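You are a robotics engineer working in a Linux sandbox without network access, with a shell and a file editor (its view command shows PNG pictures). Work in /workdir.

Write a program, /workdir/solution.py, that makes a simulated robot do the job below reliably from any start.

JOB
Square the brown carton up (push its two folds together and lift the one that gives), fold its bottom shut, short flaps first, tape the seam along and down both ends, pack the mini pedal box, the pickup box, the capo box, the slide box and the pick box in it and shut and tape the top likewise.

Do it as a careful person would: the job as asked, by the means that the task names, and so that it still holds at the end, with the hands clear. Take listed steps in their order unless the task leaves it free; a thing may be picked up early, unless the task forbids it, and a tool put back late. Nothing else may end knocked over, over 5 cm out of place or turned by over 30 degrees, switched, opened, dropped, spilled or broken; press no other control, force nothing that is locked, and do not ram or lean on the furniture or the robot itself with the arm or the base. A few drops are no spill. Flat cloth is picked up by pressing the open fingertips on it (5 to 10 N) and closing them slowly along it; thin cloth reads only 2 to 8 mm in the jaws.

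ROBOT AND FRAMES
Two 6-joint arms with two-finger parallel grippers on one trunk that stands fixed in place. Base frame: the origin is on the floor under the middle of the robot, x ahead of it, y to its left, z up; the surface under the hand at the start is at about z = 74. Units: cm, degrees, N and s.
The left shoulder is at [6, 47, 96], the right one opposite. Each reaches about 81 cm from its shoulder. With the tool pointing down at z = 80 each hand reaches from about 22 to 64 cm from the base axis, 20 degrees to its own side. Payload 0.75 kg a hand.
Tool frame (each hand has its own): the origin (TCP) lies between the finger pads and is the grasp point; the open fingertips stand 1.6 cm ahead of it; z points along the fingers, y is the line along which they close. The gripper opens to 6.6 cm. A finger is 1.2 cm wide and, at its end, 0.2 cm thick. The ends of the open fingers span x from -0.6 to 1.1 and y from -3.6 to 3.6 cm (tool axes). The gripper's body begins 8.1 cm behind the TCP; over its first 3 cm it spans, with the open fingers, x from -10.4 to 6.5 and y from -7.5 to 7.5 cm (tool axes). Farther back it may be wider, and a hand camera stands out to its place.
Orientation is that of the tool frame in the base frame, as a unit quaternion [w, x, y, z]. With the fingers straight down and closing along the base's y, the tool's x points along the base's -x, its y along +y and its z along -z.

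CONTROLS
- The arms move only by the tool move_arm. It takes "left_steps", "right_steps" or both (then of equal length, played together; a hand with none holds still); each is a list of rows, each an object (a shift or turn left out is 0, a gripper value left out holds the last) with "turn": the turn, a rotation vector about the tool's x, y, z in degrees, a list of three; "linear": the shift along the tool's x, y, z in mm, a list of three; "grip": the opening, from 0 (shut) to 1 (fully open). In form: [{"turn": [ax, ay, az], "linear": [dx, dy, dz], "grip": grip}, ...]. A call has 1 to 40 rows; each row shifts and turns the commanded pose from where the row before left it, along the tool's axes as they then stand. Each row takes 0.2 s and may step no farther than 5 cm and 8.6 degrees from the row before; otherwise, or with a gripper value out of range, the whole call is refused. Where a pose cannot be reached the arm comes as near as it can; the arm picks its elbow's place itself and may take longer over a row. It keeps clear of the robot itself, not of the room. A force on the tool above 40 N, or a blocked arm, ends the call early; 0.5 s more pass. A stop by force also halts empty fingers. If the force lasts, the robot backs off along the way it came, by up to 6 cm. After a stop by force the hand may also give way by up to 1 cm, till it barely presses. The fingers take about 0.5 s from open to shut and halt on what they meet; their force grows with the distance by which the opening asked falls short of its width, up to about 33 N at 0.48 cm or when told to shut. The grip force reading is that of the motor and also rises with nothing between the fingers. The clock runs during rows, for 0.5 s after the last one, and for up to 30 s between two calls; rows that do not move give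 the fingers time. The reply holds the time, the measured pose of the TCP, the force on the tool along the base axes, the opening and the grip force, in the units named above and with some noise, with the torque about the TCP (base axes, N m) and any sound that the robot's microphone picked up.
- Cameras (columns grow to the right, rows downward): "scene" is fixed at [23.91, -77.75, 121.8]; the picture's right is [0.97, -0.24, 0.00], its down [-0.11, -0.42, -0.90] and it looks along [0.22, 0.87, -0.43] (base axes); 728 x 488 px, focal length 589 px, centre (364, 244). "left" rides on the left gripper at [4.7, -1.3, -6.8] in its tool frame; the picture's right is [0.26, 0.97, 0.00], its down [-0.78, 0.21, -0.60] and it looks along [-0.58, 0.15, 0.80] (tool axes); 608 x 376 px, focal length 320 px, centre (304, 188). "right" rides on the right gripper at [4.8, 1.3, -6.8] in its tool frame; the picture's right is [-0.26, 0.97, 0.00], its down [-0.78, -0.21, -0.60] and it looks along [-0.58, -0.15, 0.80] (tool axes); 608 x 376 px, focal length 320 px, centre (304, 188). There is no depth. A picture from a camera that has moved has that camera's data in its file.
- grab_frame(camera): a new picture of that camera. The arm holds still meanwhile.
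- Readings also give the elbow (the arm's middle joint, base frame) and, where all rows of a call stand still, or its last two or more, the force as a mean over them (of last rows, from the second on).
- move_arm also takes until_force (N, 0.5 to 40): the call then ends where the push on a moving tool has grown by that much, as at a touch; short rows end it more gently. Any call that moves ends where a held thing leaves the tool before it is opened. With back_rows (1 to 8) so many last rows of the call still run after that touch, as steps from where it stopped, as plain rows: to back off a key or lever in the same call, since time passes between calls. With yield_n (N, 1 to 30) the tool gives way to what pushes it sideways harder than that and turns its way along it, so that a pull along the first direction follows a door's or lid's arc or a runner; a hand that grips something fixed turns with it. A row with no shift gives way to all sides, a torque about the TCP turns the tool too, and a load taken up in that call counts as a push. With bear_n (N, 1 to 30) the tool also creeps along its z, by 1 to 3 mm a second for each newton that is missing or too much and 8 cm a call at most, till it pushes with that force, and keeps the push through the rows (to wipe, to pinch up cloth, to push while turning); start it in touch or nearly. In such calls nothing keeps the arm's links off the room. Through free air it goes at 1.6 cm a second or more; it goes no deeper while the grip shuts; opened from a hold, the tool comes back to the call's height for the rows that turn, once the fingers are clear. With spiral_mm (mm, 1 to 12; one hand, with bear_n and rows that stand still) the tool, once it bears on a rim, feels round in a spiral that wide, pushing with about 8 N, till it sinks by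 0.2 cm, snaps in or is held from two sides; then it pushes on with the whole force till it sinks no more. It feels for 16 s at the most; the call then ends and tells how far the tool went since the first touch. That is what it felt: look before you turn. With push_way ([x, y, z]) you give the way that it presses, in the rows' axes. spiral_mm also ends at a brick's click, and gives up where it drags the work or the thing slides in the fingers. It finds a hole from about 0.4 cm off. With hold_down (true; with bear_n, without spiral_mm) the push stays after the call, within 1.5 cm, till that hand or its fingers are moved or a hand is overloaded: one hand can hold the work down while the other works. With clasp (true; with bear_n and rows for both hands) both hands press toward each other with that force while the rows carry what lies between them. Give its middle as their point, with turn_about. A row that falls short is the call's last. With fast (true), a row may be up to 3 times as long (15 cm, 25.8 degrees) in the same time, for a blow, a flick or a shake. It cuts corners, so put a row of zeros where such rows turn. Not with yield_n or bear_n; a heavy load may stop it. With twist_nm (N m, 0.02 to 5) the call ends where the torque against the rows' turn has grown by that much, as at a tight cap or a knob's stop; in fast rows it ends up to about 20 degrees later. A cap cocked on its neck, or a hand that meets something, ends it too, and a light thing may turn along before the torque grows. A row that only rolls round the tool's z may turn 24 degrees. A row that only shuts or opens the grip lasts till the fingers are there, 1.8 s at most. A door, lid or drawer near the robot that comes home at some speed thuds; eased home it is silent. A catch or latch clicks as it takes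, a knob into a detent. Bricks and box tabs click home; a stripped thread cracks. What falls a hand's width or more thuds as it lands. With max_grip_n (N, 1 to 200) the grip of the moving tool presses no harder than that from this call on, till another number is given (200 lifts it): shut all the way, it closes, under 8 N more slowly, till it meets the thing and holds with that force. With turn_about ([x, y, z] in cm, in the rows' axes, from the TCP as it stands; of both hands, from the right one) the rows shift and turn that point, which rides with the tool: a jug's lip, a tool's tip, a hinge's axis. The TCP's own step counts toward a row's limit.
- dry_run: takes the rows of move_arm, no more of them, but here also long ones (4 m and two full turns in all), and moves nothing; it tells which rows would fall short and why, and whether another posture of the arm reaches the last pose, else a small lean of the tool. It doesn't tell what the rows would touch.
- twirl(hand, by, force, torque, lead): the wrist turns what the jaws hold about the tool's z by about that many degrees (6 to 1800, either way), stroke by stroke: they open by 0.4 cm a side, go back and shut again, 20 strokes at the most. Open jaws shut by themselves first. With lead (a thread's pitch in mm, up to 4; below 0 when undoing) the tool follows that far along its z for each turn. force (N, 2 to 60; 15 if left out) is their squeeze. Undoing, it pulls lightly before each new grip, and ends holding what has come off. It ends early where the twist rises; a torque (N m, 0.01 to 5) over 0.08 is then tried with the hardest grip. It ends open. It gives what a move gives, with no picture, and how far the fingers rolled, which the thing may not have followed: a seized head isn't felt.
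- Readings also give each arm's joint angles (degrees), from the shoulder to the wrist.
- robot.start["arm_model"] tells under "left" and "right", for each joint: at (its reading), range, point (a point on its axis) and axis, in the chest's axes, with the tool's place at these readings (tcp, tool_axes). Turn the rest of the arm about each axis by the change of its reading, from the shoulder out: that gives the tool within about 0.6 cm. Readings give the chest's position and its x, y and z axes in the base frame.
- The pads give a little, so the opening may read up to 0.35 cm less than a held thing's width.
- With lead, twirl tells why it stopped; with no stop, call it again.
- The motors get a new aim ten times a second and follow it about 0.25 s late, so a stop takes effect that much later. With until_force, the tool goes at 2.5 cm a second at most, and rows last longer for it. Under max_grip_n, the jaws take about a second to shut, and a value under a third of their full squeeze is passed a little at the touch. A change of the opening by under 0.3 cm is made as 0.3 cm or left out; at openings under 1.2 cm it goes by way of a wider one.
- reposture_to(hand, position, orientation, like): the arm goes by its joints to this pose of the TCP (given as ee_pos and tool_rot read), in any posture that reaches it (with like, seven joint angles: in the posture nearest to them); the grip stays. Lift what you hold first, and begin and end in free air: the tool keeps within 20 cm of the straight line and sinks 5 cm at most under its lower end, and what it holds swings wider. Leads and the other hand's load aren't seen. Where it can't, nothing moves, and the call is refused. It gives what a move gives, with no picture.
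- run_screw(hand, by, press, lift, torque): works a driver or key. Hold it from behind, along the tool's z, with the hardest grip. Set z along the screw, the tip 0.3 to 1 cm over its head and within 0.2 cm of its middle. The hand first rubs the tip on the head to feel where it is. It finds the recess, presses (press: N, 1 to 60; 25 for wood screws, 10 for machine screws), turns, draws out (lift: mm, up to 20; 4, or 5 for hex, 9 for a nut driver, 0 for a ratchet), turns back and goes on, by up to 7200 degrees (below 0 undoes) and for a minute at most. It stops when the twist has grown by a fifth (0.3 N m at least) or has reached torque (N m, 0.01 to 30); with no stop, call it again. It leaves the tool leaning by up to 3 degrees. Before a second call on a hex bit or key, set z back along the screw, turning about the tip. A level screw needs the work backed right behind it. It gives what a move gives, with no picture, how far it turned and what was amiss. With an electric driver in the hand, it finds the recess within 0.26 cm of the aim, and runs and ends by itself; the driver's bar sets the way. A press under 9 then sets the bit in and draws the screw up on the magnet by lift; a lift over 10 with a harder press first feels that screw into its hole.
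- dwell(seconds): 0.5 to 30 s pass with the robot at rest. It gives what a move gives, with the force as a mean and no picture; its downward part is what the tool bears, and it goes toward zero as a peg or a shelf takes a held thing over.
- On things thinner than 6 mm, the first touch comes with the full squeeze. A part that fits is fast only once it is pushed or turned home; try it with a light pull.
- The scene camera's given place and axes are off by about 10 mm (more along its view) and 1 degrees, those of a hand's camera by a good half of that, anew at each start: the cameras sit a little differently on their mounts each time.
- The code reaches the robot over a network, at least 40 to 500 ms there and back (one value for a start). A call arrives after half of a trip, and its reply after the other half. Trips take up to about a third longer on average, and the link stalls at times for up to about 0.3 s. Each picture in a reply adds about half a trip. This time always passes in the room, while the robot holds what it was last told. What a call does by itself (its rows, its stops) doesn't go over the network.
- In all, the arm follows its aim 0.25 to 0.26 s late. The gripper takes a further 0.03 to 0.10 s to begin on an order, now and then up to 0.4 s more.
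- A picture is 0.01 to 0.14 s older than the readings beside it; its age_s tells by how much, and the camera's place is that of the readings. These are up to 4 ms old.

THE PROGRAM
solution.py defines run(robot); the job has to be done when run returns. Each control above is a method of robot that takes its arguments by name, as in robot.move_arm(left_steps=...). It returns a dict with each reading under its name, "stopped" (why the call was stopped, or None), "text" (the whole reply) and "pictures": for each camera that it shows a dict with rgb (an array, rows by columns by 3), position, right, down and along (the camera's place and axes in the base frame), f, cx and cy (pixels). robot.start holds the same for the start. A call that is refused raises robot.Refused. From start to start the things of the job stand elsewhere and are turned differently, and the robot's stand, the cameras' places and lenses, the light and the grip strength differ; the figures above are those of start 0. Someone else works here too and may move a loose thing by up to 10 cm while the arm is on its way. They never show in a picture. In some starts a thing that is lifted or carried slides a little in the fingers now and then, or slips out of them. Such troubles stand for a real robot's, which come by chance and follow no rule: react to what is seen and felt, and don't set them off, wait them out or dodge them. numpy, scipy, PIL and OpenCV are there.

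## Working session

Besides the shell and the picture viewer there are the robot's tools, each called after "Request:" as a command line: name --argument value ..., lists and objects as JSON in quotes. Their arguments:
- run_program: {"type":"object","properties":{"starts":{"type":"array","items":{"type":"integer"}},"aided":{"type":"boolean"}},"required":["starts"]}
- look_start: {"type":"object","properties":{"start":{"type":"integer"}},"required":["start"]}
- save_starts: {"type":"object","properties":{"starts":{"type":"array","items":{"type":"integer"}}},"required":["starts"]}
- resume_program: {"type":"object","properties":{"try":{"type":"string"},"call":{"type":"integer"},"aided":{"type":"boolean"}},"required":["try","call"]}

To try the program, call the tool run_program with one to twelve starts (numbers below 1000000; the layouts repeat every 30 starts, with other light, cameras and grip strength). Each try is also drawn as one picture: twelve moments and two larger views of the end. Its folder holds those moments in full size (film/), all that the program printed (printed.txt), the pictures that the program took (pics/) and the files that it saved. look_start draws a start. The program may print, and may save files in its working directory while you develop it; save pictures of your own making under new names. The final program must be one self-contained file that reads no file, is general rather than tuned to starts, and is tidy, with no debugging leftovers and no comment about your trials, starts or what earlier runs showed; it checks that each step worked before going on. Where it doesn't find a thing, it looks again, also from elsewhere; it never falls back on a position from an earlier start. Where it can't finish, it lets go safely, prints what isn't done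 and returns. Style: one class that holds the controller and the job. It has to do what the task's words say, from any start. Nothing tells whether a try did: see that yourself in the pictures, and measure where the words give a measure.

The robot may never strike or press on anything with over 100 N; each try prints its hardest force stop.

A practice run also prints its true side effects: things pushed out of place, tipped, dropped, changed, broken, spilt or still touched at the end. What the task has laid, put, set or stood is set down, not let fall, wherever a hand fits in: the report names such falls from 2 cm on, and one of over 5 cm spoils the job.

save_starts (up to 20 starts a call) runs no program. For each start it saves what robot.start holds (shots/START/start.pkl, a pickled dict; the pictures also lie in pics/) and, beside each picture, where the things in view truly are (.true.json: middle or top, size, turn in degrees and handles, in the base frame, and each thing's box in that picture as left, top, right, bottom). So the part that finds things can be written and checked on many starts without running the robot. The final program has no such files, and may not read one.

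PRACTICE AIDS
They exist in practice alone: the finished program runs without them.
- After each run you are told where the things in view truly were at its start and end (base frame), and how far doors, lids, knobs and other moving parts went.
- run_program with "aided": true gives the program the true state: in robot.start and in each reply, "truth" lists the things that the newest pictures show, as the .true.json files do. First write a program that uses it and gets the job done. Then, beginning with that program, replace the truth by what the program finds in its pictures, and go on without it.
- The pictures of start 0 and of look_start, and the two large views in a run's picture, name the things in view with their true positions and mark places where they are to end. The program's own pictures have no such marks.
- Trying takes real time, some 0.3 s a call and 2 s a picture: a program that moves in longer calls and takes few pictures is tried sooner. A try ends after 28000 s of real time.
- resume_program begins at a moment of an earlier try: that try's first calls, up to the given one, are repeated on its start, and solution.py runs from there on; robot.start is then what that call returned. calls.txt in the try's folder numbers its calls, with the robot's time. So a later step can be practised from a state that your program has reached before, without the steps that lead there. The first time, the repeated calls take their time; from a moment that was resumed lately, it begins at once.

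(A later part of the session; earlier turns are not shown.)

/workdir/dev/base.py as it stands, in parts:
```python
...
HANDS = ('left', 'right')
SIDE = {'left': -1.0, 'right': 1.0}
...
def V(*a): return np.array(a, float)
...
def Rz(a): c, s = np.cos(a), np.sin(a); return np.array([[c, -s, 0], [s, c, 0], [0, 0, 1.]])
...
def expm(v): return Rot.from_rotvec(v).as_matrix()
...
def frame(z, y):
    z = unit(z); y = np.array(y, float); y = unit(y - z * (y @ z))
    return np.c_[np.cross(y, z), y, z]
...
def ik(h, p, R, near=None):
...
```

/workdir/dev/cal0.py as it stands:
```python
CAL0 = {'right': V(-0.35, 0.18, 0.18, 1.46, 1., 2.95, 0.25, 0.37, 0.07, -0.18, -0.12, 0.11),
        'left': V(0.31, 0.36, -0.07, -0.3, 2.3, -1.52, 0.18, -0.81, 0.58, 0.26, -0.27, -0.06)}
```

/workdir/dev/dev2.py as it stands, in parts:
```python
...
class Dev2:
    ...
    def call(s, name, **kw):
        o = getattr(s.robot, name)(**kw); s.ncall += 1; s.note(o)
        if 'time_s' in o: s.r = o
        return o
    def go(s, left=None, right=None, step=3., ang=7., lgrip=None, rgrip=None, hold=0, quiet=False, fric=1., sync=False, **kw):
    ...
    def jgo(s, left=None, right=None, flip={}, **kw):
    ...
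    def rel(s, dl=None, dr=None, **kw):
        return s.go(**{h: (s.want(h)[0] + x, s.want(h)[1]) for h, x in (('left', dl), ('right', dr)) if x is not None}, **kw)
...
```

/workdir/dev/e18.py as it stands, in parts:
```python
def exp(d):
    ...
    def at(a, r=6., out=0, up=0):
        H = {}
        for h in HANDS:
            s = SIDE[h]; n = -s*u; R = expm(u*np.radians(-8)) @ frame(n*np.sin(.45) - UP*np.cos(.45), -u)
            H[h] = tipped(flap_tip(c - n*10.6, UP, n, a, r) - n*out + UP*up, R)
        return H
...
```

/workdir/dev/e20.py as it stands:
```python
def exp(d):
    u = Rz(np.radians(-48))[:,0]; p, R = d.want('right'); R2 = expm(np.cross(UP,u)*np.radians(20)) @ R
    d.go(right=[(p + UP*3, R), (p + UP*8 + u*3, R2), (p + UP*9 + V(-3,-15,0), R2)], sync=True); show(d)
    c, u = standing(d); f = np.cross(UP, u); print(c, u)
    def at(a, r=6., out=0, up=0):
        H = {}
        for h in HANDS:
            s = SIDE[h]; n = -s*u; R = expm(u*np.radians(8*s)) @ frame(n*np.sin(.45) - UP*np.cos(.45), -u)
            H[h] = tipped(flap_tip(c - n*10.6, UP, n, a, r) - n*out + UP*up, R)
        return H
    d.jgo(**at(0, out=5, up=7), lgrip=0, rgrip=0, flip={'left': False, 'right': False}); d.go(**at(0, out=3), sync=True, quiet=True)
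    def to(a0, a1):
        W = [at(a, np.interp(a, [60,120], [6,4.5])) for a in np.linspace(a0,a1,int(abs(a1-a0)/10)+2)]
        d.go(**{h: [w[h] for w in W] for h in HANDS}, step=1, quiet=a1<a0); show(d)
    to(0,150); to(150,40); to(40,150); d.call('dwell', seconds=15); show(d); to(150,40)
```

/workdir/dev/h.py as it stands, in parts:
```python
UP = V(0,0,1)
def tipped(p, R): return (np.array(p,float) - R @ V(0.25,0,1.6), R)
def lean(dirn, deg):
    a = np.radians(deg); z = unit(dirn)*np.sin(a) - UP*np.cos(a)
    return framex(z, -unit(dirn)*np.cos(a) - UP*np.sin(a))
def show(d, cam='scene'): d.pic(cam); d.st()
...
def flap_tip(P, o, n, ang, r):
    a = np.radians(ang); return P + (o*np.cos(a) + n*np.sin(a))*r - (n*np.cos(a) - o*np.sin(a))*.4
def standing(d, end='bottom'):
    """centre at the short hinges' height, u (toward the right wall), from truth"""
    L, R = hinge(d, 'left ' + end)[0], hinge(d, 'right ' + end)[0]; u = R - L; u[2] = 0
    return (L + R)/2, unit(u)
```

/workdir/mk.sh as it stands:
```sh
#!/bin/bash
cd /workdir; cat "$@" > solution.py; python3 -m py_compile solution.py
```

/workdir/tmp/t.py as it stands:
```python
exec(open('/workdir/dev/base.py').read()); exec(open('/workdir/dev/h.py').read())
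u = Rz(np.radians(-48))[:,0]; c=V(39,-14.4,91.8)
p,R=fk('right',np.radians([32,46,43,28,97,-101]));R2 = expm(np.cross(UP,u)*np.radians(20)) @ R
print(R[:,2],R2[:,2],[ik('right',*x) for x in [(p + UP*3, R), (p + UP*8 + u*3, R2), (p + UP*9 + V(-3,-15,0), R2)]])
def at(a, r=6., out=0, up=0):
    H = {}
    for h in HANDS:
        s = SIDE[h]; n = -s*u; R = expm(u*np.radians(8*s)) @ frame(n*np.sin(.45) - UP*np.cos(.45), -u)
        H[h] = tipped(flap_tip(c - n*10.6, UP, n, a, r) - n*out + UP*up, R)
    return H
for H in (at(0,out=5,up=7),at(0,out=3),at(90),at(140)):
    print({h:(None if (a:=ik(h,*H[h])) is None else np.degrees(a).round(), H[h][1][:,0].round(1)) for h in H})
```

```bash
cd /workdir; python - <<'E'
s=open('dev/e20.py').read()
s=s.replace("R2 = expm(np.cross(UP,u)*np.radians(20)) @ R","R2 = R").replace("[(p + UP*3, R), (p + UP*8 + u*3, R2), (p + UP*9 + V(-3,-15,0), R2)]","[(p + UP*3 - u*2, R), (p + UP*7.5 - u*1, Rz(-.2) @ R), (p + UP*8.5 + V(-6,-4,0), Rz(-.5) @ R), (p + UP*9 + V(-3,-15,0), R)]")
s=s.replace("expm(u*np.radians(8*s)) @ frame","expm(u*np.radians(-8)) @ frame")
open('dev/e20.py','w').write(s)
E
./mk.sh dev/base.py dev/cal0.py dev/dev2.py dev/h.py dev/e20.py
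sed -i 's/expm(u\*np.radians(8\*s))/expm(u*np.radians(-8))/; s/\[(p + UP\*3, R), (p + UP\*8 + u\*3, R2), (p + UP\*9 + V(-3,-15,0), R2)\]/[(p + UP*3 - u*2, R), (p + UP*7.5 - u*1, Rz(-.2) @ R), (p + UP*8.5 + V(-6,-4,0), Rz(-.5) @ R), (p + UP*9 + V(-3,-15,0), R)]/' tmp/t.py; python tmp/t.py
```

```text
[-0.34  0.34 -0.88] [-0.52  0.54 -0.66] [array([ 0.59,  0.79,  0.67,  0.5 ,  1.76, -1.69]), array([ 0.57,  0.72,  0.65,  0.51,  1.75, -1.49]), array([ 0.56,  0.27,  1.35,  0.49,  1.39, -1.36]), array([ 0.32,  0.38,  1.18,  0.45,  1.8 , -1.98])]
{'left': (array([ -66.,   17.,   71.,    1.,   65., -110.]), array([-0.7, -0.7,  0.1])), 'right': (None, array([-0.7, -0.7,  0.1]))}
{'left': (array([ -65.,   22.,   77.,    1.,   54., -109.]), array([-0.7, -0.7,  0.1])), 'right': (array([ 19.,  40.,  47.,  22., 110., -17.]), array([-0.7, -0.7,  0.1]))}
{'left': (array([ -62.,   45.,   48.,   -1.,   60., -106.]), array([-0.7, -0.7,  0.1])), 'right': (array([ 28.,  33.,  69.,  23.,  92., -14.]), array([-0.7, -0.7,  0.1]))}
{'left': (array([ -63.,   42.,   62.,   -1.,   49., -106.]), array([-0.7, -0.7,  0.1])), 'right': (array([ 26.,  37.,  72.,  23.,  86., -18.]), array([-0.7, -0.7,  0.1]))}
```

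```bash
cd /workdir; sed -i 's/expm(u\*np.radians(-8)) @ frame/expm(u*np.radians(8)) @ frame/' dev/e20.py; sed -i 's/expm(u\*np.radians(-8))/expm(u*np.radians(8))/' tmp/t.py; python tmp/t.py | tail -4; ./mk.sh dev/base.py dev/cal0.py dev/dev2.py dev/h.py dev/e20.py; tail -3 runs/029*/calls.txt
```

```text
{'left': (array([ -72.,   21.,   64.,   18.,   74., -114.]), array([-0.7, -0.7, -0.1])), 'right': (array([ 14.,  30.,  51.,  27., 104., -24.]), array([-0.7, -0.7, -0.1]))}
{'left': (array([ -71.,   26.,   71.,   19.,   63., -117.]), array([-0.7, -0.7, -0.1])), 'right': (array([ 16.,  27.,  69.,  26.,  89., -29.]), array([-0.7, -0.7, -0.1]))}
{'left': (array([ -67.,   51.,   37.,   16.,   70., -110.]), array([-0.7, -0.7, -0.1])), 'right': (array([ 27.,  23.,  86.,  28.,  72., -26.]), array([-0.7, -0.7, -0.1]))}
{'left': (array([ -68.,   46.,   55.,   18.,   58., -115.]), array([-0.7, -0.7, -0.1])), 'right': (array([ 25.,  27.,  89.,  29.,  67., -31.]), array([-0.7, -0.7, -0.1]))}
60 89.7 s move_arm
61 90.9 s move_arm
62 92.6 s move_arm
```

Request:
resume_program --try "029_start0" --call 62 --aided true

```text
start 0: the program ran to its end; ended at 139 s after 15 calls; force stops 0; side effects: none; picture: runs/030_start0/film.png
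truly, at the start (base frame, cm): brown carton middle [43.8, -6.6, 74.2], turned -98.0 degrees; mini pedal box middle [48.1, 26.8, 76.6], turned -7.0 degrees; brown carton inside top [39.4, -6.0, 82.3], turned -98.0 degrees; pickup box middle [62.0, 25.0, 76.0], turned -7.0 degrees; capo box middle [44.0, 18.0, 75.6], turned -9.0 degrees; slide box middle [54.7, 16.7, 76.0], turned -9.0 degrees; pick box middle [64.4, 15.5, 75.4], turned -6.0 degrees; brown carton front bottom flap middle [34.8, -5.3, 74.2], turned to 0.0 degrees (shut 90.0, open 0.0); brown carton left bottom flap middle [35.6, -2.4, 74.8], turned to 0.0 degrees (shut 90.0, open 0.0); brown carton back bottom flap middle [32.5, -21.2, 75.1], turned to 0.0 degrees (shut 90.0, open 0.0); brown carton left wall middle [44.2, -3.7, 74.8], turned to 2.0 degrees (shut 90.0, open 0.0); brown carton back wall middle [41.5, -22.5, 75.1], turned to 178.0 degrees (shut 90.0, open 0.0); brown carton right bottom flap middle [32.4, -24.2, 74.5], turned to -0.0 degrees (shut 90.0, open 0.0); brown carton right wall middle [41.1, -25.5, 74.5], turned to 2.0 degrees (shut 90.0, open 0.0); brown carton left top flap middle [52.9, -4.9, 74.8], turned to 0.0 degrees (shut 90.0, open 0.0); brown carton front top flap middle [52.9, -8.0, 74.2], turned to 0.0 degrees (shut 90.0, open 0.0)
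truly, at the end (base frame, cm): brown carton middle [29.3, -22.0, 87.1], turned -63.0 degrees; mini pedal box middle [48.2, 27.1, 76.6], turned -8.0 degrees; brown carton inside top [36.5, -18.2, 91.6], turned -63.0 degrees; capo box middle [44.0, 18.4, 75.6], turned -10.0 degrees; slide box middle [54.7, 16.9, 76.0], turned -10.0 degrees; pick box middle [64.4, 15.6, 75.4], turned -7.0 degrees; brown carton left bottom flap middle [33.2, -12.1, 92.8], turned to 76.7 degrees (shut 90.0, open 0.0); brown carton right bottom flap middle [40.1, -24.8, 92.7], turned to 77.7 degrees (shut 90.0, open 0.0); brown carton left wall middle [31.5, -8.5, 87.1], turned to 87.6 degrees (shut 90.0, open 0.0); brown carton back bottom flap middle [44.2, -15.0, 96.3], turned to -1.4 degrees (shut 90.0, open 0.0); brown carton front bottom flap middle [29.2, -22.0, 96.3], turned to -1.4 degrees (shut 90.0, open 0.0); brown carton right wall middle [41.8, -28.4, 87.1], turned to 87.6 degrees (shut 90.0, open 0.0); brown carton back wall middle [44.1, -15.0, 87.1], turned to 92.4 degrees (shut 90.0, open 0.0); brown carton left top flap middle [31.5, -8.5, 78.4], turned to 0.0 degrees (shut 90.0, open 0.0); brown carton right top flap middle [41.8, -28.4, 78.4], turned to 0.0 degrees (shut 90.0, open 0.0); brown carton back top flap middle [44.1, -15.0, 78.0], turned to 0.5 degrees (shut 90.0, open 0.0)
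truly, parts that move: brown carton front bottom flap turns from 90 (shut) to 0 (open) degrees: 0 at the start, -1.4 to 0.1 on the way, -1.4 at the end; brown carton left bottom flap turns from 90 (shut) to 0 (open) degrees: 0 at the start, 0 to 128.2 on the way, 76.7 at the end; brown carton back bottom flap turns from 90 (shut) to 0 (open) degrees: 0 at the start, -2.1 to 0.7 on the way, -1.4 at the end; brown carton left wall turns from 90 (shut) to 0 (open) degrees: 2 at the start, 2 to 87.6 on the way, 87.6 at the end; brown carton back wall turns from 90 (shut) to 0 (open) degrees: 178 at the start, 92.4 to 178 on the way, 92.4 at the end; brown carton right bottom flap turns from 90 (shut) to 0 (open) degrees: -0 at the start, -0 to 129.2 on the way, 77.7 at the end; brown carton right wall turns from 90 (shut) to 0 (open) degrees: 2 at the start, 2 to 87.6 on the way, 87.6 at the end; brown carton left top flap turns from 90 (shut) to 0 (open) degrees: 0 at the start, 0 to 0 on the way, 0 at the end
resumed from /workdir/runs/029_start0/states.pkl 62
#63 r [ 43.4 -26.2 103.7] err [ 0.  -0.   0.1] rot [ 0.6 -0.3  0.1] F [-15  -5  -6] w 4.66 q [  18   22   69   25  102 -114]
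   carton [28.3, -19.9, 87.1] yaw -64.0 tilt 90 walls [72.2, 107.8, 72.2] bot [0.4, -0.0, 0.1, 0.7] top [0.0, 0.0, 0.8, 0.4]
[ 36.35 -18.6   91.8 ] [ 0.43 -0.9   0.  ]
#66 l [ 29.2  -3.5 106.3] err [-0.  -0.  -0.4] rot [ 0.9 -0.4  0.3] F [ 2 -5 -1] w 0.0 q [-69  23  62  11  68 -93]
#66 r [ 43.6 -33.6 106.3] err [ 0.1 -0.  -0.1] rot [0.  0.4 0.1] F [14  1  3] w 0.0 q [  7   7  85  26  89 -25]
#68 l [ 32.6 -10.7  89.6] err [ 0.5 -0.4  0.9] rot [-1.7 -0.6  0.9] F [ 13 -26   3] w 0.0 q [-68  45  55  11  51 -96]
#68 r [ 40.2 -26.4  89.6] err [-0.4  1.1  0.6] rot [ 1.  -0.   0.1] F [-3  6 14] w 0.0 q [ 20  12 110  32  56 -30]
   carton [29.4, -22.0, 87.1] yaw -62.0 tilt 90 walls [87.5, 92.5, 87.5] bot [128.1, 129.1, -1.4, -1.4] top [0.0, 0.0, 0.8, 1.4]
   carton [29.3, -22.0, 87.1] yaw -62.0 tilt 90 walls [87.5, 92.5, 87.5] bot [69.4, 70.2, -1.4, -1.4] top [0.0, 0.0, 0.6, 0.5]
#72 l [ 32.6 -10.7  89.6] err [ 0.3 -0.5  0.7] rot [-2.  -0.3  0.7] F [ 11 -26   4] w 0.0 q [-68  45  55  11  51 -95]
#72 r [ 40.2 -26.4  89.6] err [-0.4  1.2  0.8] rot [ 1.2 -0.4  0.1] F [-2  8 16] w 0.0 q [ 20  12 110  32  56 -30]
   carton [29.3, -21.8, 87.1] yaw -62.0 tilt 90 walls [87.2, 92.8, 87.2] bot [128.0, 129.0, -1.4, -1.4] top [0.0, 0.0, 0.0, 1.1]
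   carton [29.3, -21.8, 87.1] yaw -62.0 tilt 90 walls [87.2, 92.8, 87.2] bot [127.9, 129.0, -1.4, -1.4] top [0.0, 0.0, -0.0, 1.1]
   carton [29.3, -22.0, 87.1] yaw -63.0 tilt 90 walls [87.6, 92.4, 87.6] bot [76.7, 77.7, -1.4, -1.4] top [0.0, 0.0, 0.6, 0.5]
```

```bash
cd /workdir; cat >> dev/h.py <<'E'
def az(deg): return V(np.cos(np.radians(deg)), np.sin(np.radians(deg)), 0)
def qs(d, H): print({h: None if (a := ik(h, *H[h])) is None else np.degrees(a).round().astype(int).tolist() for h in H})
E
cat > dev/e21.py <<'E'
def exp(d):
    d.rel(dl=UP*6+V(-3,6,0), dr=UP*7+V(0,-6,0), sync=True, quiet=True); show(d)
    c, u = standing(d); f = np.cross(UP, u); c = c + UP*.4 - u*4
    RL = lean(u, 45); RR = lean(f, 35) @ Rz(np.pi)
    def at(a, r=6.5, out=0, up=0):
        return {h: tipped(flap_tip(c - n*7.8, UP, n, a, r) - n*out + UP*up, R) for h, n, R in (('left', -f, RL), ('right', f, RR))}
    qs(d, at(0, out=3, up=5)); qs(d, at(90))
    d.jgo(**at(0, out=3, up=5), flip={'left': False, 'right': False}); d.go(**at(0, out=2), sync=True, quiet=True); show(d)
    def to(a0, a1):
        W = [at(a) for a in np.linspace(a0,a1,int(abs(a1-a0)/10)+2)]
        d.go(**{h: [w[h] for w in W] for h in HANDS}, step=1, quiet=a1<a0); show(d)
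    to(0,30); to(30,60); to(60,100); d.call('dwell', seconds=15); show(d); to(100,15)
    d.rel(dl=UP*4, dr=UP*6-f*12, sync=True, quiet=True)
    c, u = standing(d); f = np.cross(UP, u); c = c + UP*.4 - u*4; RL = lean(u, 45)
    d.go(left=tipped(c + UP*8.5, RL), lgrip=.75, sync=True)
    d.go(left=tipped(c + UP*3, RL), step=1); show(d)
    d.go(left=tipped(c + UP*.5, RL), lgrip=.45, step=.7); show(d)
    d.go(left=tipped(c - UP*1, RL), step=.7); show(d)
E
./mk.sh dev/base.py dev/cal0.py dev/dev2.py dev/h.py dev/e21.py; tail -3 runs/030*/calls.txt
```

```text
75 135.4 s grab_frame
76 139.0 s move_arm
77 139.2 s grab_frame
```

Request:
resume_program --try "030_start0" --call 76 --aided true

```text
start 0: the program ran to its end; ended at 190 s after 24 calls; force stops 1, the hardest at 40 N; side effects: order carton left bottom is still touched; picture: runs/031_start0/film.png
truly, at the start (base frame, cm): brown carton middle [43.8, -6.6, 74.2], turned -98.0 degrees; mini pedal box middle [48.1, 26.8, 76.6], turned -7.0 degrees; brown carton inside top [39.4, -6.0, 82.3], turned -98.0 degrees; pickup box middle [62.0, 25.0, 76.0], turned -7.0 degrees; capo box middle [44.0, 18.0, 75.6], turned -9.0 degrees; slide box middle [54.7, 16.7, 76.0], turned -9.0 degrees; pick box middle [64.4, 15.5, 75.4], turned -6.0 degrees; brown carton front bottom flap middle [34.8, -5.3, 74.2], turned to 0.0 degrees (shut 90.0, open 0.0); brown carton left bottom flap middle [35.6, -2.4, 74.8], turned to 0.0 degrees (shut 90.0, open 0.0); brown carton back bottom flap middle [32.5, -21.2, 75.1], turned to 0.0 degrees (shut 90.0, open 0.0); brown carton left wall middle [44.2, -3.7, 74.8], turned to 2.0 degrees (shut 90.0, open 0.0); brown carton back wall middle [41.5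, -22.5, 75.1], turned to 178.0 degrees (shut 90.0, open 0.0); brown carton right bottom flap middle [32.4, -24.2, 74.5], turned to -0.0 degrees (shut 90.0, open 0.0); brown carton right wall middle [41.1, -25.5, 74.5], turned to 2.0 degrees (shut 90.0, open 0.0); brown carton left top flap middle [52.9, -4.9, 74.8], turned to 0.0 degrees (shut 90.0, open 0.0); brown carton front top flap middle [52.9, -8.0, 74.2], turned to 0.0 degrees (shut 90.0, open 0.0)
truly, at the end (base frame, cm): brown carton middle [35.6, -20.8, 87.1], turned -55.0 degrees; brown carton inside top [42.3, -16.1, 91.6], turned -55.0 degrees; capo box middle [44.0, 18.4, 75.6], turned -10.0 degrees; slide box middle [54.7, 16.9, 76.0], turned -10.0 degrees; pick box middle [64.4, 15.6, 75.4], turned -7.0 degrees; brown carton left bottom flap middle [38.3, -10.6, 91.3], turned to 96.8 degrees (shut 90.0, open 0.0); brown carton left wall middle [36.1, -7.2, 87.1], turned to 87.8 degrees (shut 90.0, open 0.0); brown carton front bottom flap middle [35.7, -20.7, 96.3], turned to 1.2 degrees (shut 90.0, open 0.0); brown carton back bottom flap middle [49.3, -11.9, 96.3], turned to 1.3 degrees (shut 90.0, open 0.0); brown carton back wall middle [49.4, -11.9, 87.1], turned to 92.2 degrees (shut 90.0, open 0.0); brown carton right bottom flap middle [46.7, -22.2, 92.7], turned to 77.7 degrees (shut 90.0, open 0.0); brown carton left top flap middle [36.1, -7.1, 78.4], turned to -0.4 degrees (shut 90.0, open 0.0); brown carton right wall middle [48.9, -25.5, 87.1], turned to 87.8 degrees (shut 90.0, open 0.0); brown carton back top flap middle [49.1, -12.1, 78.0], turned to 4.3 degrees (shut 90.0, open 0.0); brown carton front top flap middle [35.5, -20.8, 78.0], turned to -1.2 degrees (shut 90.0,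 open 0.0); brown carton right top flap middle [48.8, -25.5, 78.4], turned to 0.6 degrees (shut 90.0, open 0.0)
truly, parts that move: brown carton front bottom flap turns from 90 (shut) to 0 (open) degrees: 0 at the start, -1.4 to 12.2 on the way, 1.2 at the end; brown carton left bottom flap turns from 90 (shut) to 0 (open) degrees: 0 at the start, 0 to 128.2 on the way, 96.8 at the end; brown carton back bottom flap turns from 90 (shut) to 0 (open) degrees: 0 at the start, -2.1 to 12.7 on the way, 1.3 at the end; brown carton left wall turns from 90 (shut) to 0 (open) degrees: 2 at the start, 2 to 89.9 on the way, 87.8 at the end; brown carton back wall turns from 90 (shut) to 0 (open) degrees: 178 at the start, 90.1 to 178 on the way, 92.2 at the end; brown carton right bottom flap turns from 90 (shut) to 0 (open) degrees: -0 at the start, -0 to 129.2 on the way, 77.7 at the end; brown carton right wall turns from 90 (shut) to 0 (open) degrees: 2 at the start, 2 to 89.9 on the way, 87.8 at the end; brown carton left top flap turns from 90 (shut) to 0 (open) degrees: 0 at the start, -0.4 to 0 on the way, -0.4 at the end
alls [87.6, 92.4, 87.6] bot [76.7, 77.7, -1.4, -0.1] top [0.0, 0.0, 0.6, 0.5]
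#83 l [ 38.7 -11.8  99.3] err [4.1 2.4 0.7] rot [ 0.7 -2.6  3.4] F [26 -8  3] w 0.0 q [-57  38  56   1  38   5]
#83 r [ 29.5 -17.7  99.2] err [-0.8 -0.3 -0.5] rot [-0.5  1.4  0.1] F [-22 -20   2] w 0.0 q [  62  -13  124  -29   41 -132]
   carton [33.4, -22.9, 87.1] yaw -53.0 tilt 90 walls [89.9, 90.1, 89.9] bot [77.2, 77.8, 12.2, 12.3] top [0.0, 0.0, -2.9, 4.3]
STOPPED stopped in row 5 (left hand): the arm was blocked (hand on something o
#85 l [ 36.5 -13.   97.1] err [9.3 5.4 2.8] rot [-0.6 -4.2  8. ] F [-2  9  0] w 0.0 q [-55  37  59   4  34   1]
#85 r [ 31.7 -16.5  97. ] err [-1.  -0.3 -0.5] rot [-0.6  1.7 -0.2] F [0 2 1] w 0.0 q [  60   -7  123  -30   37 -132]
   carton [35.6, -21.5, 87.6] yaw -54.0 tilt 93 walls [89.9, 90.1, 89.9] bot [77.8, 78.0, 8.0, 12.3] top [-0.4, 0.7, -1.5, 15.0]
STOPPED stopped in row 13 (left hand): the arm was blocked (hand on something 
#87 l [ 35.6 -13.4  92.8] err [10.3  5.9  7.2] rot [-1.  -3.8  8. ] F [2 1 2] w 0.0 q [-55  37  58   3  34   1]
#87 r [ 32.6 -16.   92.6] err [-1.7 -0.5  4.2] rot [-0.1  1.2 -0.3] F [0 0 1] w 0.0 q [  60   -7  122  -30   37 -132]
   carton [35.8, -21.2, 87.4] yaw -55.0 tilt 92 walls [89.9, 90.1, 89.9] bot [78.3, 78.5, 8.5, 12.7] top [-0.4, 0.7, -1.5, 12.9]
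   carton [35.5, -20.9, 87.2] yaw -56.0 tilt 91 walls [89.6, 90.4, 89.6] bot [76.7, 78.4, 7.8, 11.1] top [-0.4, 0.6, -1.4, 10.6]
STOPPED stopped in row 12 (left hand): the force on the tool passed its limit 
   carton [36.4, -20.5, 87.3] yaw -56.0 tilt 91 walls [89.6, 90.4, 89.6] bot [76.7, 78.1, 1.6, 10.8] top [-0.4, 0.6, -1.4, 13.0]
#94 l [ 39.7 -12.3 102. ] err [-0.1 -0.   0.9] rot [-0.8 -0.7  0. ] F [-10  19  -6] w 4.91 q [-62  40  47   7  45  -8]
#95 l [ 39.7 -12.3  96.5] err [-0.2 -0.1 -0. ] rot [0.  0.1 0.1] F [ 1 -2  6] w 4.91 q [-62  41  56   8  36 -10]
   carton [35.6, -20.8, 87.1] yaw -55.0 tilt 90 walls [87.8, 92.2, 87.8] bot [76.6, 77.7, 1.3, 1.4] top [-0.4, 0.6, -1.2, 4.3]
#97 l [ 39.7 -12.3  94. ] err [-0.2 -0.2  0.2] rot [-0.   0.1  0. ] F [ 2 -3  5] w 2.93 q [-62  42  58   9  32 -10]
   carton [35.6, -20.8, 87.1] yaw -55.0 tilt 90 walls [87.8, 92.2, 87.8] bot [85.7, 77.7, 1.2, 1.3] top [-0.4, 0.6, -1.2, 4.3]
#99 l [ 39.7 -12.3  92.5] err [-0.1 -0.2  0.2] rot [-0.1 -0.   0. ] F [ 1 -3  6] w 2.93 q [-62  43  59  10  30 -11]
   carton [35.6, -20.8, 87.1] yaw -55.0 tilt 90 walls [87.8, 92.2, 87.8] bot [96.7, 77.7, 1.2, 1.3] top [-0.4, 0.6, -1.2, 4.3]
```

```bash
cd /workdir
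cat > dev/e22.py <<'E'
def exp(d):
    show(d); c, u = standing(d); f = np.cross(UP, u)
    def at(a):
        H = {}; lam = np.radians(np.interp(a, [90, 140], [24, 3])); r = np.interp(a, [60,120,150], [6,4.5,3.2])
        for h in HANDS:
            s = SIDE[h]; n = -s*u; R = expm(u*np.radians(8)) @ frame(n*np.sin(lam) - UP*np.cos(lam), -u)
            H[h] = tipped(flap_tip(c - n*10.6 - f*2, UP, n, a, r), R)
        return H
    def to(a0, a1):
        W = [at(a) for a in np.linspace(a0,a1,int(abs(a1-a0)/10)+2)]
        d.go(**{h: [w[h] for w in W] for h in HANDS}, step=1, quiet=a1<a0 or a0>50); show(d)
    qs(d, at(175))
    to(40,175); to(175,55)
    for t in (10, 20, 30):
        to(55,175); d.call('dwell', seconds=t); to(175,55)
    d.call('dwell', seconds=20); show(d)
E
./mk.sh dev/base.py dev/cal0.py dev/dev2.py dev/h.py dev/e22.py; tail -4 runs/028*/calls.txt
cat > tmp/t.py <<'E'
exec(open('/workdir/dev/base.py').read()); exec(open('/workdir/dev/h.py').read())
u = V(0,-1,0); c=V(38.7,-9.5,91.8); f=np.cross(UP,u)
def at(a):
    H = {}; lam = np.radians(np.interp(a, [90, 140], [24, 3])); r = np.interp(a, [60,120,150], [6,4.5,3.2])
    for h in HANDS:
        s = SIDE[h]; n = -s*u; R = expm(u*np.radians(8)) @ frame(n*np.sin(lam) - UP*np.cos(lam), -u)
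        H[h] = tipped(flap_tip(c - n*10.6 - f*2, UP, n, a, r), R)
    return H
for a in (40,90,120,140,175): qs(0,at(a)); print(at(a)['left'][1][:,[0,2]].T)
E
python tmp/t.py
```

```text
85 123.3 s move_arm
86 123.4 s grab_frame
87 134.3 s dwell
88 134.5 s grab_frame
{'left': [-55, 29, 67, -8, 60, -51], 'right': [38, 2, 106, 18, 52, 27]}
[[-0.99  0.   -0.14]
 [ 0.13 -0.41 -0.9 ]]
{'left': [-56, 33, 68, -8, 54, -51], 'right': [40, 7, 109, 20, 44, 26]}
[[-0.99  0.   -0.14]
 [ 0.13 -0.41 -0.9 ]]
{'left': [-59, 40, 58, 1, 68, -58], 'right': [44, 12, 105, 4, 50, 41]}
[[-0.99  0.   -0.14]
 [ 0.14 -0.2  -0.97]]
{'left': [-59, 44, 51, 5, 78, -60], 'right': [45, 14, 102, -4, 56, 47]}
[[-0.99  0.   -0.14]
 [ 0.14 -0.05 -0.99]]
{'left': [-58, 40, 60, 5, 73, -59], 'right': [43, 12, 106, -4, 54, 45]}
[[-0.99  0.   -0.14]
 [ 0.14 -0.05 -0.99]]
```

```bash
cd /workdir; sed -i 's/- f\*2, UP/+ f*1, UP/' dev/e22.py tmp/t.py; python tmp/t.py | grep left; ./mk.sh dev/base.py dev/cal0.py dev/dev2.py dev/h.py dev/e22.py
```

```text
{'left': [-53, 33, 60, -9, 63, -48], 'right': [35, 7, 101, 19, 54, 24]}
{'left': [-54, 37, 61, -9, 58, -49], 'right': [37, 11, 103, 20, 46, 24]}
{'left': [-56, 45, 50, 0, 72, -55], 'right': [41, 15, 99, 4, 52, 38]}
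{'left': [-57, 49, 41, 5, 82, -57], 'right': [43, 17, 97, -4, 58, 44]}
{'left': [-56, 44, 52, 5, 77, -56], 'right': [41, 16, 101, -4, 56, 42]}
```

Request:
resume_program --try "028_start0" --call 85 --aided true

```text
start 0: the program ran to its end; ended at 239 s after 22 calls; force stops 0; side effects: none; picture: runs/032_start0/film.png
truly, at the start (base frame, cm): brown carton middle [43.8, -6.6, 74.2], turned -98.0 degrees; mini pedal box middle [48.1, 26.8, 76.6], turned -7.0 degrees; brown carton inside top [39.4, -6.0, 82.3], turned -98.0 degrees; pickup box middle [62.0, 25.0, 76.0], turned -7.0 degrees; capo box middle [44.0, 18.0, 75.6], turned -9.0 degrees; slide box middle [54.7, 16.7, 76.0], turned -9.0 degrees; pick box middle [64.4, 15.5, 75.4], turned -6.0 degrees; brown carton front bottom flap middle [34.8, -5.3, 74.2], turned to 0.0 degrees (shut 90.0, open 0.0); brown carton left bottom flap middle [35.6, -2.4, 74.8], turned to 0.0 degrees (shut 90.0, open 0.0); brown carton back bottom flap middle [32.5, -21.2, 75.1], turned to 0.0 degrees (shut 90.0, open 0.0); brown carton left wall middle [44.2, -3.7, 74.8], turned to 2.0 degrees (shut 90.0, open 0.0); brown carton back wall middle [41.5, -22.5, 75.1], turned to 178.0 degrees (shut 90.0, open 0.0); brown carton right bottom flap middle [32.4, -24.2, 74.5], turned to -0.0 degrees (shut 90.0, open 0.0); brown carton right wall middle [41.1, -25.5, 74.5], turned to 2.0 degrees (shut 90.0, open 0.0); brown carton left top flap middle [52.9, -4.9, 74.8], turned to 0.0 degrees (shut 90.0, open 0.0); brown carton front top flap middle [52.9, -8.0, 74.2], turned to 0.0 degrees (shut 90.0, open 0.0)
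truly, at the end (base frame, cm): brown carton middle [29.9, -9.1, 87.1], turned -91.0 degrees; mini pedal box middle [48.2, 27.1, 76.6], turned -8.0 degrees; brown carton inside top [38.1, -9.3, 91.6], turned -91.0 degrees; pickup box middle [62.1, 25.2, 76.0], turned -8.0 degrees; capo box middle [44.0, 18.4, 75.6], turned -10.0 degrees; slide box middle [54.7, 16.9, 76.0], turned -10.0 degrees; pick box middle [64.4, 15.6, 75.4], turned -7.0 degrees; brown carton left bottom flap middle [38.1, -2.4, 90.9], turned to 103.0 degrees (shut 90.0, open 0.0); brown carton right bottom flap middle [38.1, -16.8, 90.9], turned to 103.5 degrees (shut 90.0, open 0.0); brown carton back bottom flap middle [46.4, -10.1, 96.3], turned to -1.2 degrees (shut 90.0, open 0.0); brown carton left wall middle [38.4, 1.6, 87.1], turned to 87.5 degrees (shut 90.0, open 0.0); brown carton right wall middle [37.8, -20.8, 87.1], turned to 87.5 degrees (shut 90.0, open 0.0); brown carton front bottom flap middle [29.8, -9.1, 96.3], turned to -1.2 degrees (shut 90.0, open 0.0); brown carton back wall middle [46.3, -10.1, 87.1], turned to 92.5 degrees (shut 90.0, open 0.0); brown carton left top flap middle [38.4, 1.6, 78.4], turned to 0.0 degrees (shut 90.0, open 0.0); brown carton right top flap middle [37.8, -20.8, 78.4], turned to 0.0 degrees (shut 90.0, open 0.0)
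truly, parts that move: brown carton front bottom flap turns from 90 (shut) to 0 (open) degrees: 0 at the start, -6.9 to 0.1 on the way, -1.2 at the end; brown carton left bottom flap turns from 90 (shut) to 0 (open) degrees: 0 at the start, 0 to 153.7 on the way, 103 at the end; brown carton back bottom flap turns from 90 (shut) to 0 (open) degrees: 0 at the start, -7.2 to 0 on the way, -1.2 at the end; brown carton left wall turns from 90 (shut) to 0 (open) degrees: 2 at the start, 2 to 87.6 on the way, 87.5 at the end; brown carton back wall turns from 90 (shut) to 0 (open) degrees: 178 at the start, 92.4 to 178 on the way, 92.5 at the end; brown carton right bottom flap turns from 90 (shut) to 0 (open) degrees: -0 at the start, -0.7 to 152.3 on the way, 103.5 at the end; brown carton right wall turns from 90 (shut) to 0 (open) degrees: 2 at the start, 2 to 87.6 on the way, 87.5 at the end; brown carton left top flap turns from 90 (shut) to 0 (open) degrees: 0 at the start, 0 to 0 on the way, 0 at the end
resumed from /workdir/runs/028_start0/states.pkl 85
   carton [30.5, -9.2, 87.1] yaw -90.0 tilt 90 walls [87.5, 92.5, 87.5] bot [68.1, 68.5, -1.5, -1.5] top [0.0, 0.0, 1.5, -0.2]
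{'left': [-56, 44, 52, 5, 77, -56], 'right': [41, 16, 101, -4, 56, 42]}
#87 l [39.8  0.5 90.3] err [-0.5 -0.7 -0.3] rot [-0.6  0.4 -0.5] F [ 12 -24   2] w 0.0 q [-56  45  51   5  74 -54]
#87 r [ 39.7 -19.5  90.3] err [-0.3  0.8 -0.1] rot [0.3 0.  0.5] F [ 9 15  0] w 0.0 q [ 42  16 100  -5  54  40]
   carton [30.4, -9.1, 87.1] yaw -90.0 tilt 90 walls [87.0, 93.0, 87.0] bot [153.1, 152.3, -1.4, -1.4] top [0.0, 0.0, 1.7, -0.0]
   carton [30.4, -9.2, 87.1] yaw -90.0 tilt 90 walls [87.6, 92.4, 87.6] bot [82.5, 82.5, -1.4, -1.4] top [0.0, 0.0, 0.9, 0.6]
   carton [30.2, -9.0, 87.1] yaw -90.0 tilt 90 walls [86.6, 93.4, 86.6] bot [153.3, 151.9, -1.3, -1.4] top [0.0, 0.0, 1.3, 0.6]
   carton [30.3, -9.2, 87.1] yaw -91.0 tilt 90 walls [87.5, 92.5, 87.5] bot [101.3, 101.6, -1.3, -1.3] top [0.0, 0.0, 0.6, 1.3]
   carton [30.0, -8.9, 87.1] yaw -90.0 tilt 90 walls [86.3, 93.7, 86.3] bot [153.5, 152.0, -1.3, -1.3] top [0.0, 0.0, 1.4, 0.8]
   carton [30.1, -9.1, 87.1] yaw -91.0 tilt 90 walls [87.6, 92.4, 87.6] bot [99.5, 99.6, -1.3, -1.3] top [0.0, 0.0, 0.7, 1.3]
   carton [29.8, -8.9, 87.1] yaw -91.0 tilt 90 walls [86.6, 93.4, 86.6] bot [153.7, 151.9, -1.3, -1.3] top [0.0, 0.0, 1.8, 0.5]
   carton [29.9, -9.1, 87.1] yaw -91.0 tilt 90 walls [87.5, 92.5, 87.5] bot [103.0, 103.5, -1.2, -1.2] top [0.0, 0.0, 0.6, 1.2]
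   carton [29.9, -9.1, 87.1] yaw -91.0 tilt 90 walls [87.5, 92.5, 87.5] bot [103.0, 103.5, -1.2, -1.2] top [0.0, 0.0, 0.6, 1.2]
```

```bash
cd /workdir
cat > dev/e23.py <<'E'
def exp(d):
    d.rel(dl=UP*6+V(0,6,0), dr=UP*7+V(0,-6,0), sync=True, quiet=True); show(d)
    c, u = standing(d); f = np.cross(UP, u); c = c + UP*.4 - u*2
    RL = lean(u, 45); RR = lean(f*.8 - u*.6, 30) @ Rz(np.pi)
    def at(a, r=6.5, out=0, up=0):
        return {h: tipped(flap_tip(c - n*7.8, UP, n, a, r) - n*out + UP*up, R) for h, n, R in (('left', -f, RL), ('right', f, RR))}
    qs(d, at(0, out=3, up=5)); qs(d, at(90))
    d.jgo(**at(0, out=3, up=5), flip={'left': False, 'right': False}); d.go(**at(0, out=2), sync=True, quiet=True); show(d)
    def to(a0, a1):
        W = [at(a) for a in np.linspace(a0,a1,int(abs(a1-a0)/10)+2)]
        d.go(**{h: [w[h] for w in W] for h in HANDS}, step=1, quiet=a1<a0); show(d)
    to(0,45); to(45,90); to(90,110); d.call('dwell', seconds=10); to(110,15)
    d.rel(dl=UP*4, dr=UP*6-f*6+u*12, sync=True, quiet=True)
    c, u = standing(d); f = np.cross(UP, u); c = c + UP*.4 - u*4; RL = lean(u, 45)
    d.go(left=tipped(c + UP*8.5, RL), lgrip=.9, sync=True)
    d.go(left=tipped(c + UP*4, RL), step=1); show(d)
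    d.go(left=tipped(c + UP*.5, RL), lgrip=.45, step=.7); show(d)
    d.go(left=tipped(c - UP*1, RL), step=.7); show(d)
E
./mk.sh dev/base.py dev/cal0.py dev/dev2.py dev/h.py dev/e23.py; tail -4 runs/032*/calls.txt
cat > tmp/t.py <<'E'
exec(open('/workdir/dev/base.py').read()); exec(open('/workdir/dev/h.py').read())
u = V(0,-1,0); c=V(38.1,-9.6,91.8); f=np.cross(UP,u);c = c + UP*.4 - u*2
RL = lean(u, 45); RR = lean(f*.8 - u*.6, 30) @ Rz(np.pi)
def at(a, r=6.5, out=0, up=0):
    return {h: tipped(flap_tip(c - n*7.8, UP, n, a, r) - n*out + UP*up, R) for h, n, R in (('left', -f, RL), ('right', f, RR))}
for H in (at(0,out=3,up=5),at(0),at(90)): qs(0,H)
E
python tmp/t.py
```

```text
104 218.0 s move_arm
105 218.2 s grab_frame
106 239.1 s dwell
107 239.2 s grab_frame
{'left': None, 'right': [70, -1, 99, -19, 58, -141]}
{'left': [-44, 49, 35, -34, 65, 52], 'right': [65, 3, 104, -19, 48, -142]}
{'left': [-50, 37, 69, -41, 44, 62], 'right': [56, 13, 103, -16, 37, -150]}
```

```bash
cd /workdir; sed -i 's/c = c + UP\*.4 - u\*2/c = c + UP*.4 - u*5/; s/RL = lean(u, 45); RR/RL = lean(az(-84), 50); RR/; s/out=3, up=5/out=2, up=4/g; s/out=3,up=5/out=2,up=4/' dev/e23.py tmp/t.py; python tmp/t.py; ./mk.sh dev/base.py dev/cal0.py dev/dev2.py dev/h.py dev/e23.py
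```

```text
{'left': [-41, 40, 47, -38, 58, 53], 'right': [70, 5, 93, -19, 58, -140]}
{'left': [-42, 36, 61, -42, 49, 60], 'right': [67, 8, 97, -19, 50, -141]}
{'left': [-48, 30, 84, -54, 34, 73], 'right': [58, 17, 96, -17, 40, -148]}
```

Request:
resume_program --try "032_start0" --call 104 --aided true

```text
start 0: the program ran to its end; ended at 262 s after 22 calls; force stops 0; side effects: order carton back bottom is still touched; order carton front bottom is still touched; picture: runs/033_start0/film.png
truly, at the start (base frame, cm): brown carton middle [43.8, -6.6, 74.2], turned -98.0 degrees; mini pedal box middle [48.1, 26.8, 76.6], turned -7.0 degrees; brown carton inside top [39.4, -6.0, 82.3], turned -98.0 degrees; pickup box middle [62.0, 25.0, 76.0], turned -7.0 degrees; capo box middle [44.0, 18.0, 75.6], turned -9.0 degrees; slide box middle [54.7, 16.7, 76.0], turned -9.0 degrees; pick box middle [64.4, 15.5, 75.4], turned -6.0 degrees; brown carton front bottom flap middle [34.8, -5.3, 74.2], turned to 0.0 degrees (shut 90.0, open 0.0); brown carton left bottom flap middle [35.6, -2.4, 74.8], turned to 0.0 degrees (shut 90.0, open 0.0); brown carton back bottom flap middle [32.5, -21.2, 75.1], turned to 0.0 degrees (shut 90.0, open 0.0); brown carton left wall middle [44.2, -3.7, 74.8], turned to 2.0 degrees (shut 90.0, open 0.0); brown carton back wall middle [41.5, -22.5, 75.1], turned to 178.0 degrees (shut 90.0, open 0.0); brown carton right bottom flap middle [32.4, -24.2, 74.5], turned to -0.0 degrees (shut 90.0, open 0.0); brown carton right wall middle [41.1, -25.5, 74.5], turned to 2.0 degrees (shut 90.0, open 0.0); brown carton left top flap middle [52.9, -4.9, 74.8], turned to 0.0 degrees (shut 90.0, open 0.0); brown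 carton front top flap middle [52.9, -8.0, 74.2], turned to 0.0 degrees (shut 90.0, open 0.0)
truly, at the end (base frame, cm): brown carton middle [31.0, -9.7, 87.1], turned -87.0 degrees; brown carton inside top [39.2, -9.3, 91.6], turned -87.0 degrees; pickup box middle [62.1, 25.2, 76.0], turned -8.0 degrees; pick box middle [64.4, 15.6, 75.4], turned -7.0 degrees; brown carton left bottom flap middle [38.7, -2.5, 91.6], turned to 93.4 degrees (shut 90.0, open 0.0); brown carton front bottom flap middle [35.1, -9.5, 92.4], turned to 87.2 degrees (shut 90.0, open 0.0); brown carton back bottom flap middle [43.3, -9.7, 92.5], turned to 86.6 degrees (shut 90.0, open 0.0); brown carton left wall middle [38.7, 1.5, 87.1], turned to 87.9 degrees (shut 90.0, open 0.0); brown carton back wall middle [47.4, -9.5, 87.1], turned to 92.1 degrees (shut 90.0, open 0.0); brown carton right bottom flap middle [39.7, -16.7, 91.7], turned to 92.2 degrees (shut 90.0, open 0.0); brown carton right wall middle [39.7, -20.8, 87.1], turned to 87.9 degrees (shut 90.0, open 0.0); brown carton front top flap middle [31.0, -9.7, 78.0], turned to 0.4 degrees (shut 90.0, open 0.0); brown carton back top flap middle [47.3, -9.5, 78.0], turned to 1.7 degrees (shut 90.0, open 0.0); brown carton right top flap middle [39.7, -20.8, 78.4], turned to 0.0 degrees (shut 90.0, open 0.0); carton leaflet middle [71.6, -13.4, 87.3], turned -90.0 degrees; blue order tray middle [54.7, 21.6, 74.6], turned -98.0 degrees
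truly, parts that move: brown carton front bottom flap turns from 90 (shut) to 0 (open) degrees: 0 at the start, -1.5 to 90.6 on the way, 87.2 at the end; brown carton left bottom flap turns from 90 (shut) to 0 (open) degrees: 0 at the start, 0 to 153.7 on the way, 93.4 at the end; brown carton back bottom flap turns from 90 (shut) to 0 (open) degrees: 0 at the start, -1.5 to 90.5 on the way, 86.6 at the end; brown carton left wall turns from 90 (shut) to 0 (open) degrees: 2 at the start, 2 to 88.7 on the way, 87.9 at the end; brown carton back wall turns from 90 (shut) to 0 (open) degrees: 178 at the start, 91.3 to 178 on the way, 92.1 at the end; brown carton right bottom flap turns from 90 (shut) to 0 (open) degrees: -0 at the start, -0 to 152.3 on the way, 92.2 at the end; brown carton right wall turns from 90 (shut) to 0 (open) degrees: 2 at the start, 2 to 88.7 on the way, 87.9 at the end; brown carton left top flap turns from 90 (shut) to 0 (open) degrees: 0 at the start, 0 to 0 on the way, 0 at the end
6, 92, -20, 58, -138]}
{'left': [-48, 30, 84, -54, 34, 73], 'right': [59, 17, 96, -18, 40, -146]}
#107 l [ 48.3  -3.8 103.9] err [0.1 0.2 0.6] rot [-0.4 -0.6  0.3] F [-15  12  -4] w 0.0 q [-41  40  45 -37  57  54]
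#107 r [ 27.2  -4.9 104. ] err [-0.1  0.1  0.1] rot [-0.  -0.4 -0.1] F [-2 -9 -2] w 0.0 q [  71    5   92  -22   58 -141]
   carton [29.9, -9.1, 87.1] yaw -91.0 tilt 90 walls [87.5, 92.5, 87.5] bot [103.0, 103.5, -1.2, -1.1] top [0.0, 0.0, 0.6, 1.2]
#110 l [41.6 -3.6 98.3] err [ 0.7  0.3 -0.1] rot [-0.2 -0.   0.8] F [ 17 -10   1] w 0.0 q [-46  30  75 -45  39  66]
#110 r [33.9 -5.1 98.3] err [-0.7  0.5  0.1] rot [0.6 0.5 1. ] F [-12  -9   1] w 0.0 q [  62   12   93  -18   46 -149]
   carton [30.6, -9.5, 87.1] yaw -88.0 tilt 90 walls [87.6, 92.4, 87.6] bot [95.7, 94.1, 42.9, 43.5] top [0.0, 0.0, 0.5, 1.2]
#112 l [39.4 -3.6 93.8] err [-0.1 -0.2  0.8] rot [-0.7 -0.1  0.3] F [2 1 5] w 0.0 q [-49  29  84 -54  32  74]
#112 r [36.1 -5.2 93.9] err [-0.1  0.4  0.4] rot [ 0.6 -0.2  0.4] F [-1  3  9] w 0.0 q [  59   17   95  -19   39 -149]
   carton [30.9, -9.8, 87.1] yaw -88.0 tilt 90 walls [88.7, 91.4, 88.6] bot [93.5, 92.2, 85.4, 85.0] top [0.0, 0.0, -0.7, 3.5]
#114 l [39.7 -3.6 91.6] err [-0.2 -0.5  2.2] rot [-2.1 -0.7  0.2] F [-4  4 14] w 0.0 q [-48  30  85 -58  30  80]
#114 r [35.9 -5.1 91.6] err [0.8 0.4 2. ] rot [ 2.4 -1.7  0.1] F [ 3  4 23] w 0.0 q [  59   17   97  -21   35 -147]
   carton [31.6, -9.8, 87.1] yaw -88.0 tilt 90 walls [88.7, 91.3, 88.7] bot [96.5, 93.8, 90.6, 90.5] top [0.0, 0.0, -5.4, 8.3]
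   carton [30.8, -9.8, 87.1] yaw -88.0 tilt 90 walls [88.4, 91.6, 88.4] bot [93.5, 92.2, 53.4, 53.3] top [0.0, 0.0, 0.4, 1.8]
#120 l [ 38.8  -4.7 102. ] err [ 0.1 -0.  -0.4] rot [ 0.  -0.2  0.6] F [ 6 -5 -3] w 5.92 q [-50  28  68 -34  48  54]
#121 l [38.8 -4.7 97.5] err [-0.3 -0.1  0.7] rot [-0.6 -0.6 -0.7] F [ 2 -1  4] w 5.92 q [-50  30  73 -38  43  61]
   carton [30.8, -9.8, 87.1] yaw -88.0 tilt 90 walls [88.4, 91.6, 88.4] bot [93.5, 92.2, 53.4, 53.3] top [0.0, 0.0, 0.4, 1.8]
#123 l [38.8 -4.7 94. ] err [-0.2 -0.3  1.5] rot [-1.5 -0.7 -0.7] F [ 3 -1  8] w 2.94 q [-50  31  77 -43  39  66]
   carton [31.0, -9.7, 87.1] yaw -87.0 tilt 90 walls [87.9, 92.1, 87.9] bot [93.4, 92.2, 77.0, 76.4] top [0.0, 0.0, 0.4, 1.7]
#125 l [38.8 -4.7 92.5] err [-0.2 -0.3  1.8] rot [-1.9 -0.9 -0.6] F [ 2 -2  9] w 2.93 q [-50  32  78 -45  37  69]
   carton [31.0, -9.7, 87.1] yaw -87.0 tilt 90 walls [87.9, 92.1, 87.9] bot [93.4, 92.2, 87.2, 86.6] top [0.0, 0.0, 0.4, 1.7]
```

```bash
cd /workdir
cat dev/e6.py dev/e7.py; ls runs/010*/ runs/011*/; tail -3 runs/033*/calls.txt
```

```text
def exp(d):
    G = Rz(np.radians(-13)); O = V(43.3,-41.7,76.9); g = grip_in_gun()
    p, R = O + G@g[0], G@g[1]
    d.go(right=(p - R[:,2]*10, R), left=(V(30,28,102), d.want('left')[1]), rgrip=0.7)
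    d.go(right=(p, R), step=1.5); d.pic('right')
    d.go(rgrip=0, hold=4); d.pic('right'); print(gun_of(d), d.r['right_finger_force'])
    d.go(right=(p+UP*12, R), step=1.5); d.pic('right'); d.pic('scene'); print(gun_of(d))
    t = V(-.5,.87,0)
    d.go(right=(p+UP*25+V(0,8,0), R))
    d.joints('right', *hand_for(V(44,-26,88), gun_frame(t, 80), g)); d.pic('right'); d.pic('scene'); print(gun_of(d))
    d.joints('left', *look_pose('left', V(48,8,92), V(44,-24,84), V(1,0,0))); d.pic('left')
def exp(d):
    d.pic('scene'); g = inhand(d)
    t = unit(V(-.5,.87,0)); P = V(46,-27,0)
    def go(s, z, el, **k): d.go(right=hand_for(P+t*s+UP*z, gun_frame(t, el), g), **k); d.pic('scene'); inhand(d); d.st(); extra(d)
    d.go(left=(V(30,28,102), lean(V(1,0,0),0)))
    go(0, 80, 70)
    go(0, 76.5, 70, step=1)
    go(0, 75.2, 70, step=1)
    go(4, 75.2, 70, step=1)
    go(12, 75.2, 70, step=1)
    go(16, 82, 70, step=1)
runs/010_start0/:
calls.txt
film
film.png
log.pkl
p003r.png
p005r.png
p007r.png
p008s.png
p011r.png
p012s.png
p014l.png
pics
printed.txt
solution.py
states.pkl

runs/011_start0/:
calls.txt
film
film.png
log.pkl
p011s.png
p014s.png
p016s.png
p018s.png
p020s.png
p022s.png
p024s.png
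pics
printed.txt
solution.py
states.pkl
124 260.5 s grab_frame
125 262.0 s move_arm
126 262.1 s grab_frame
```

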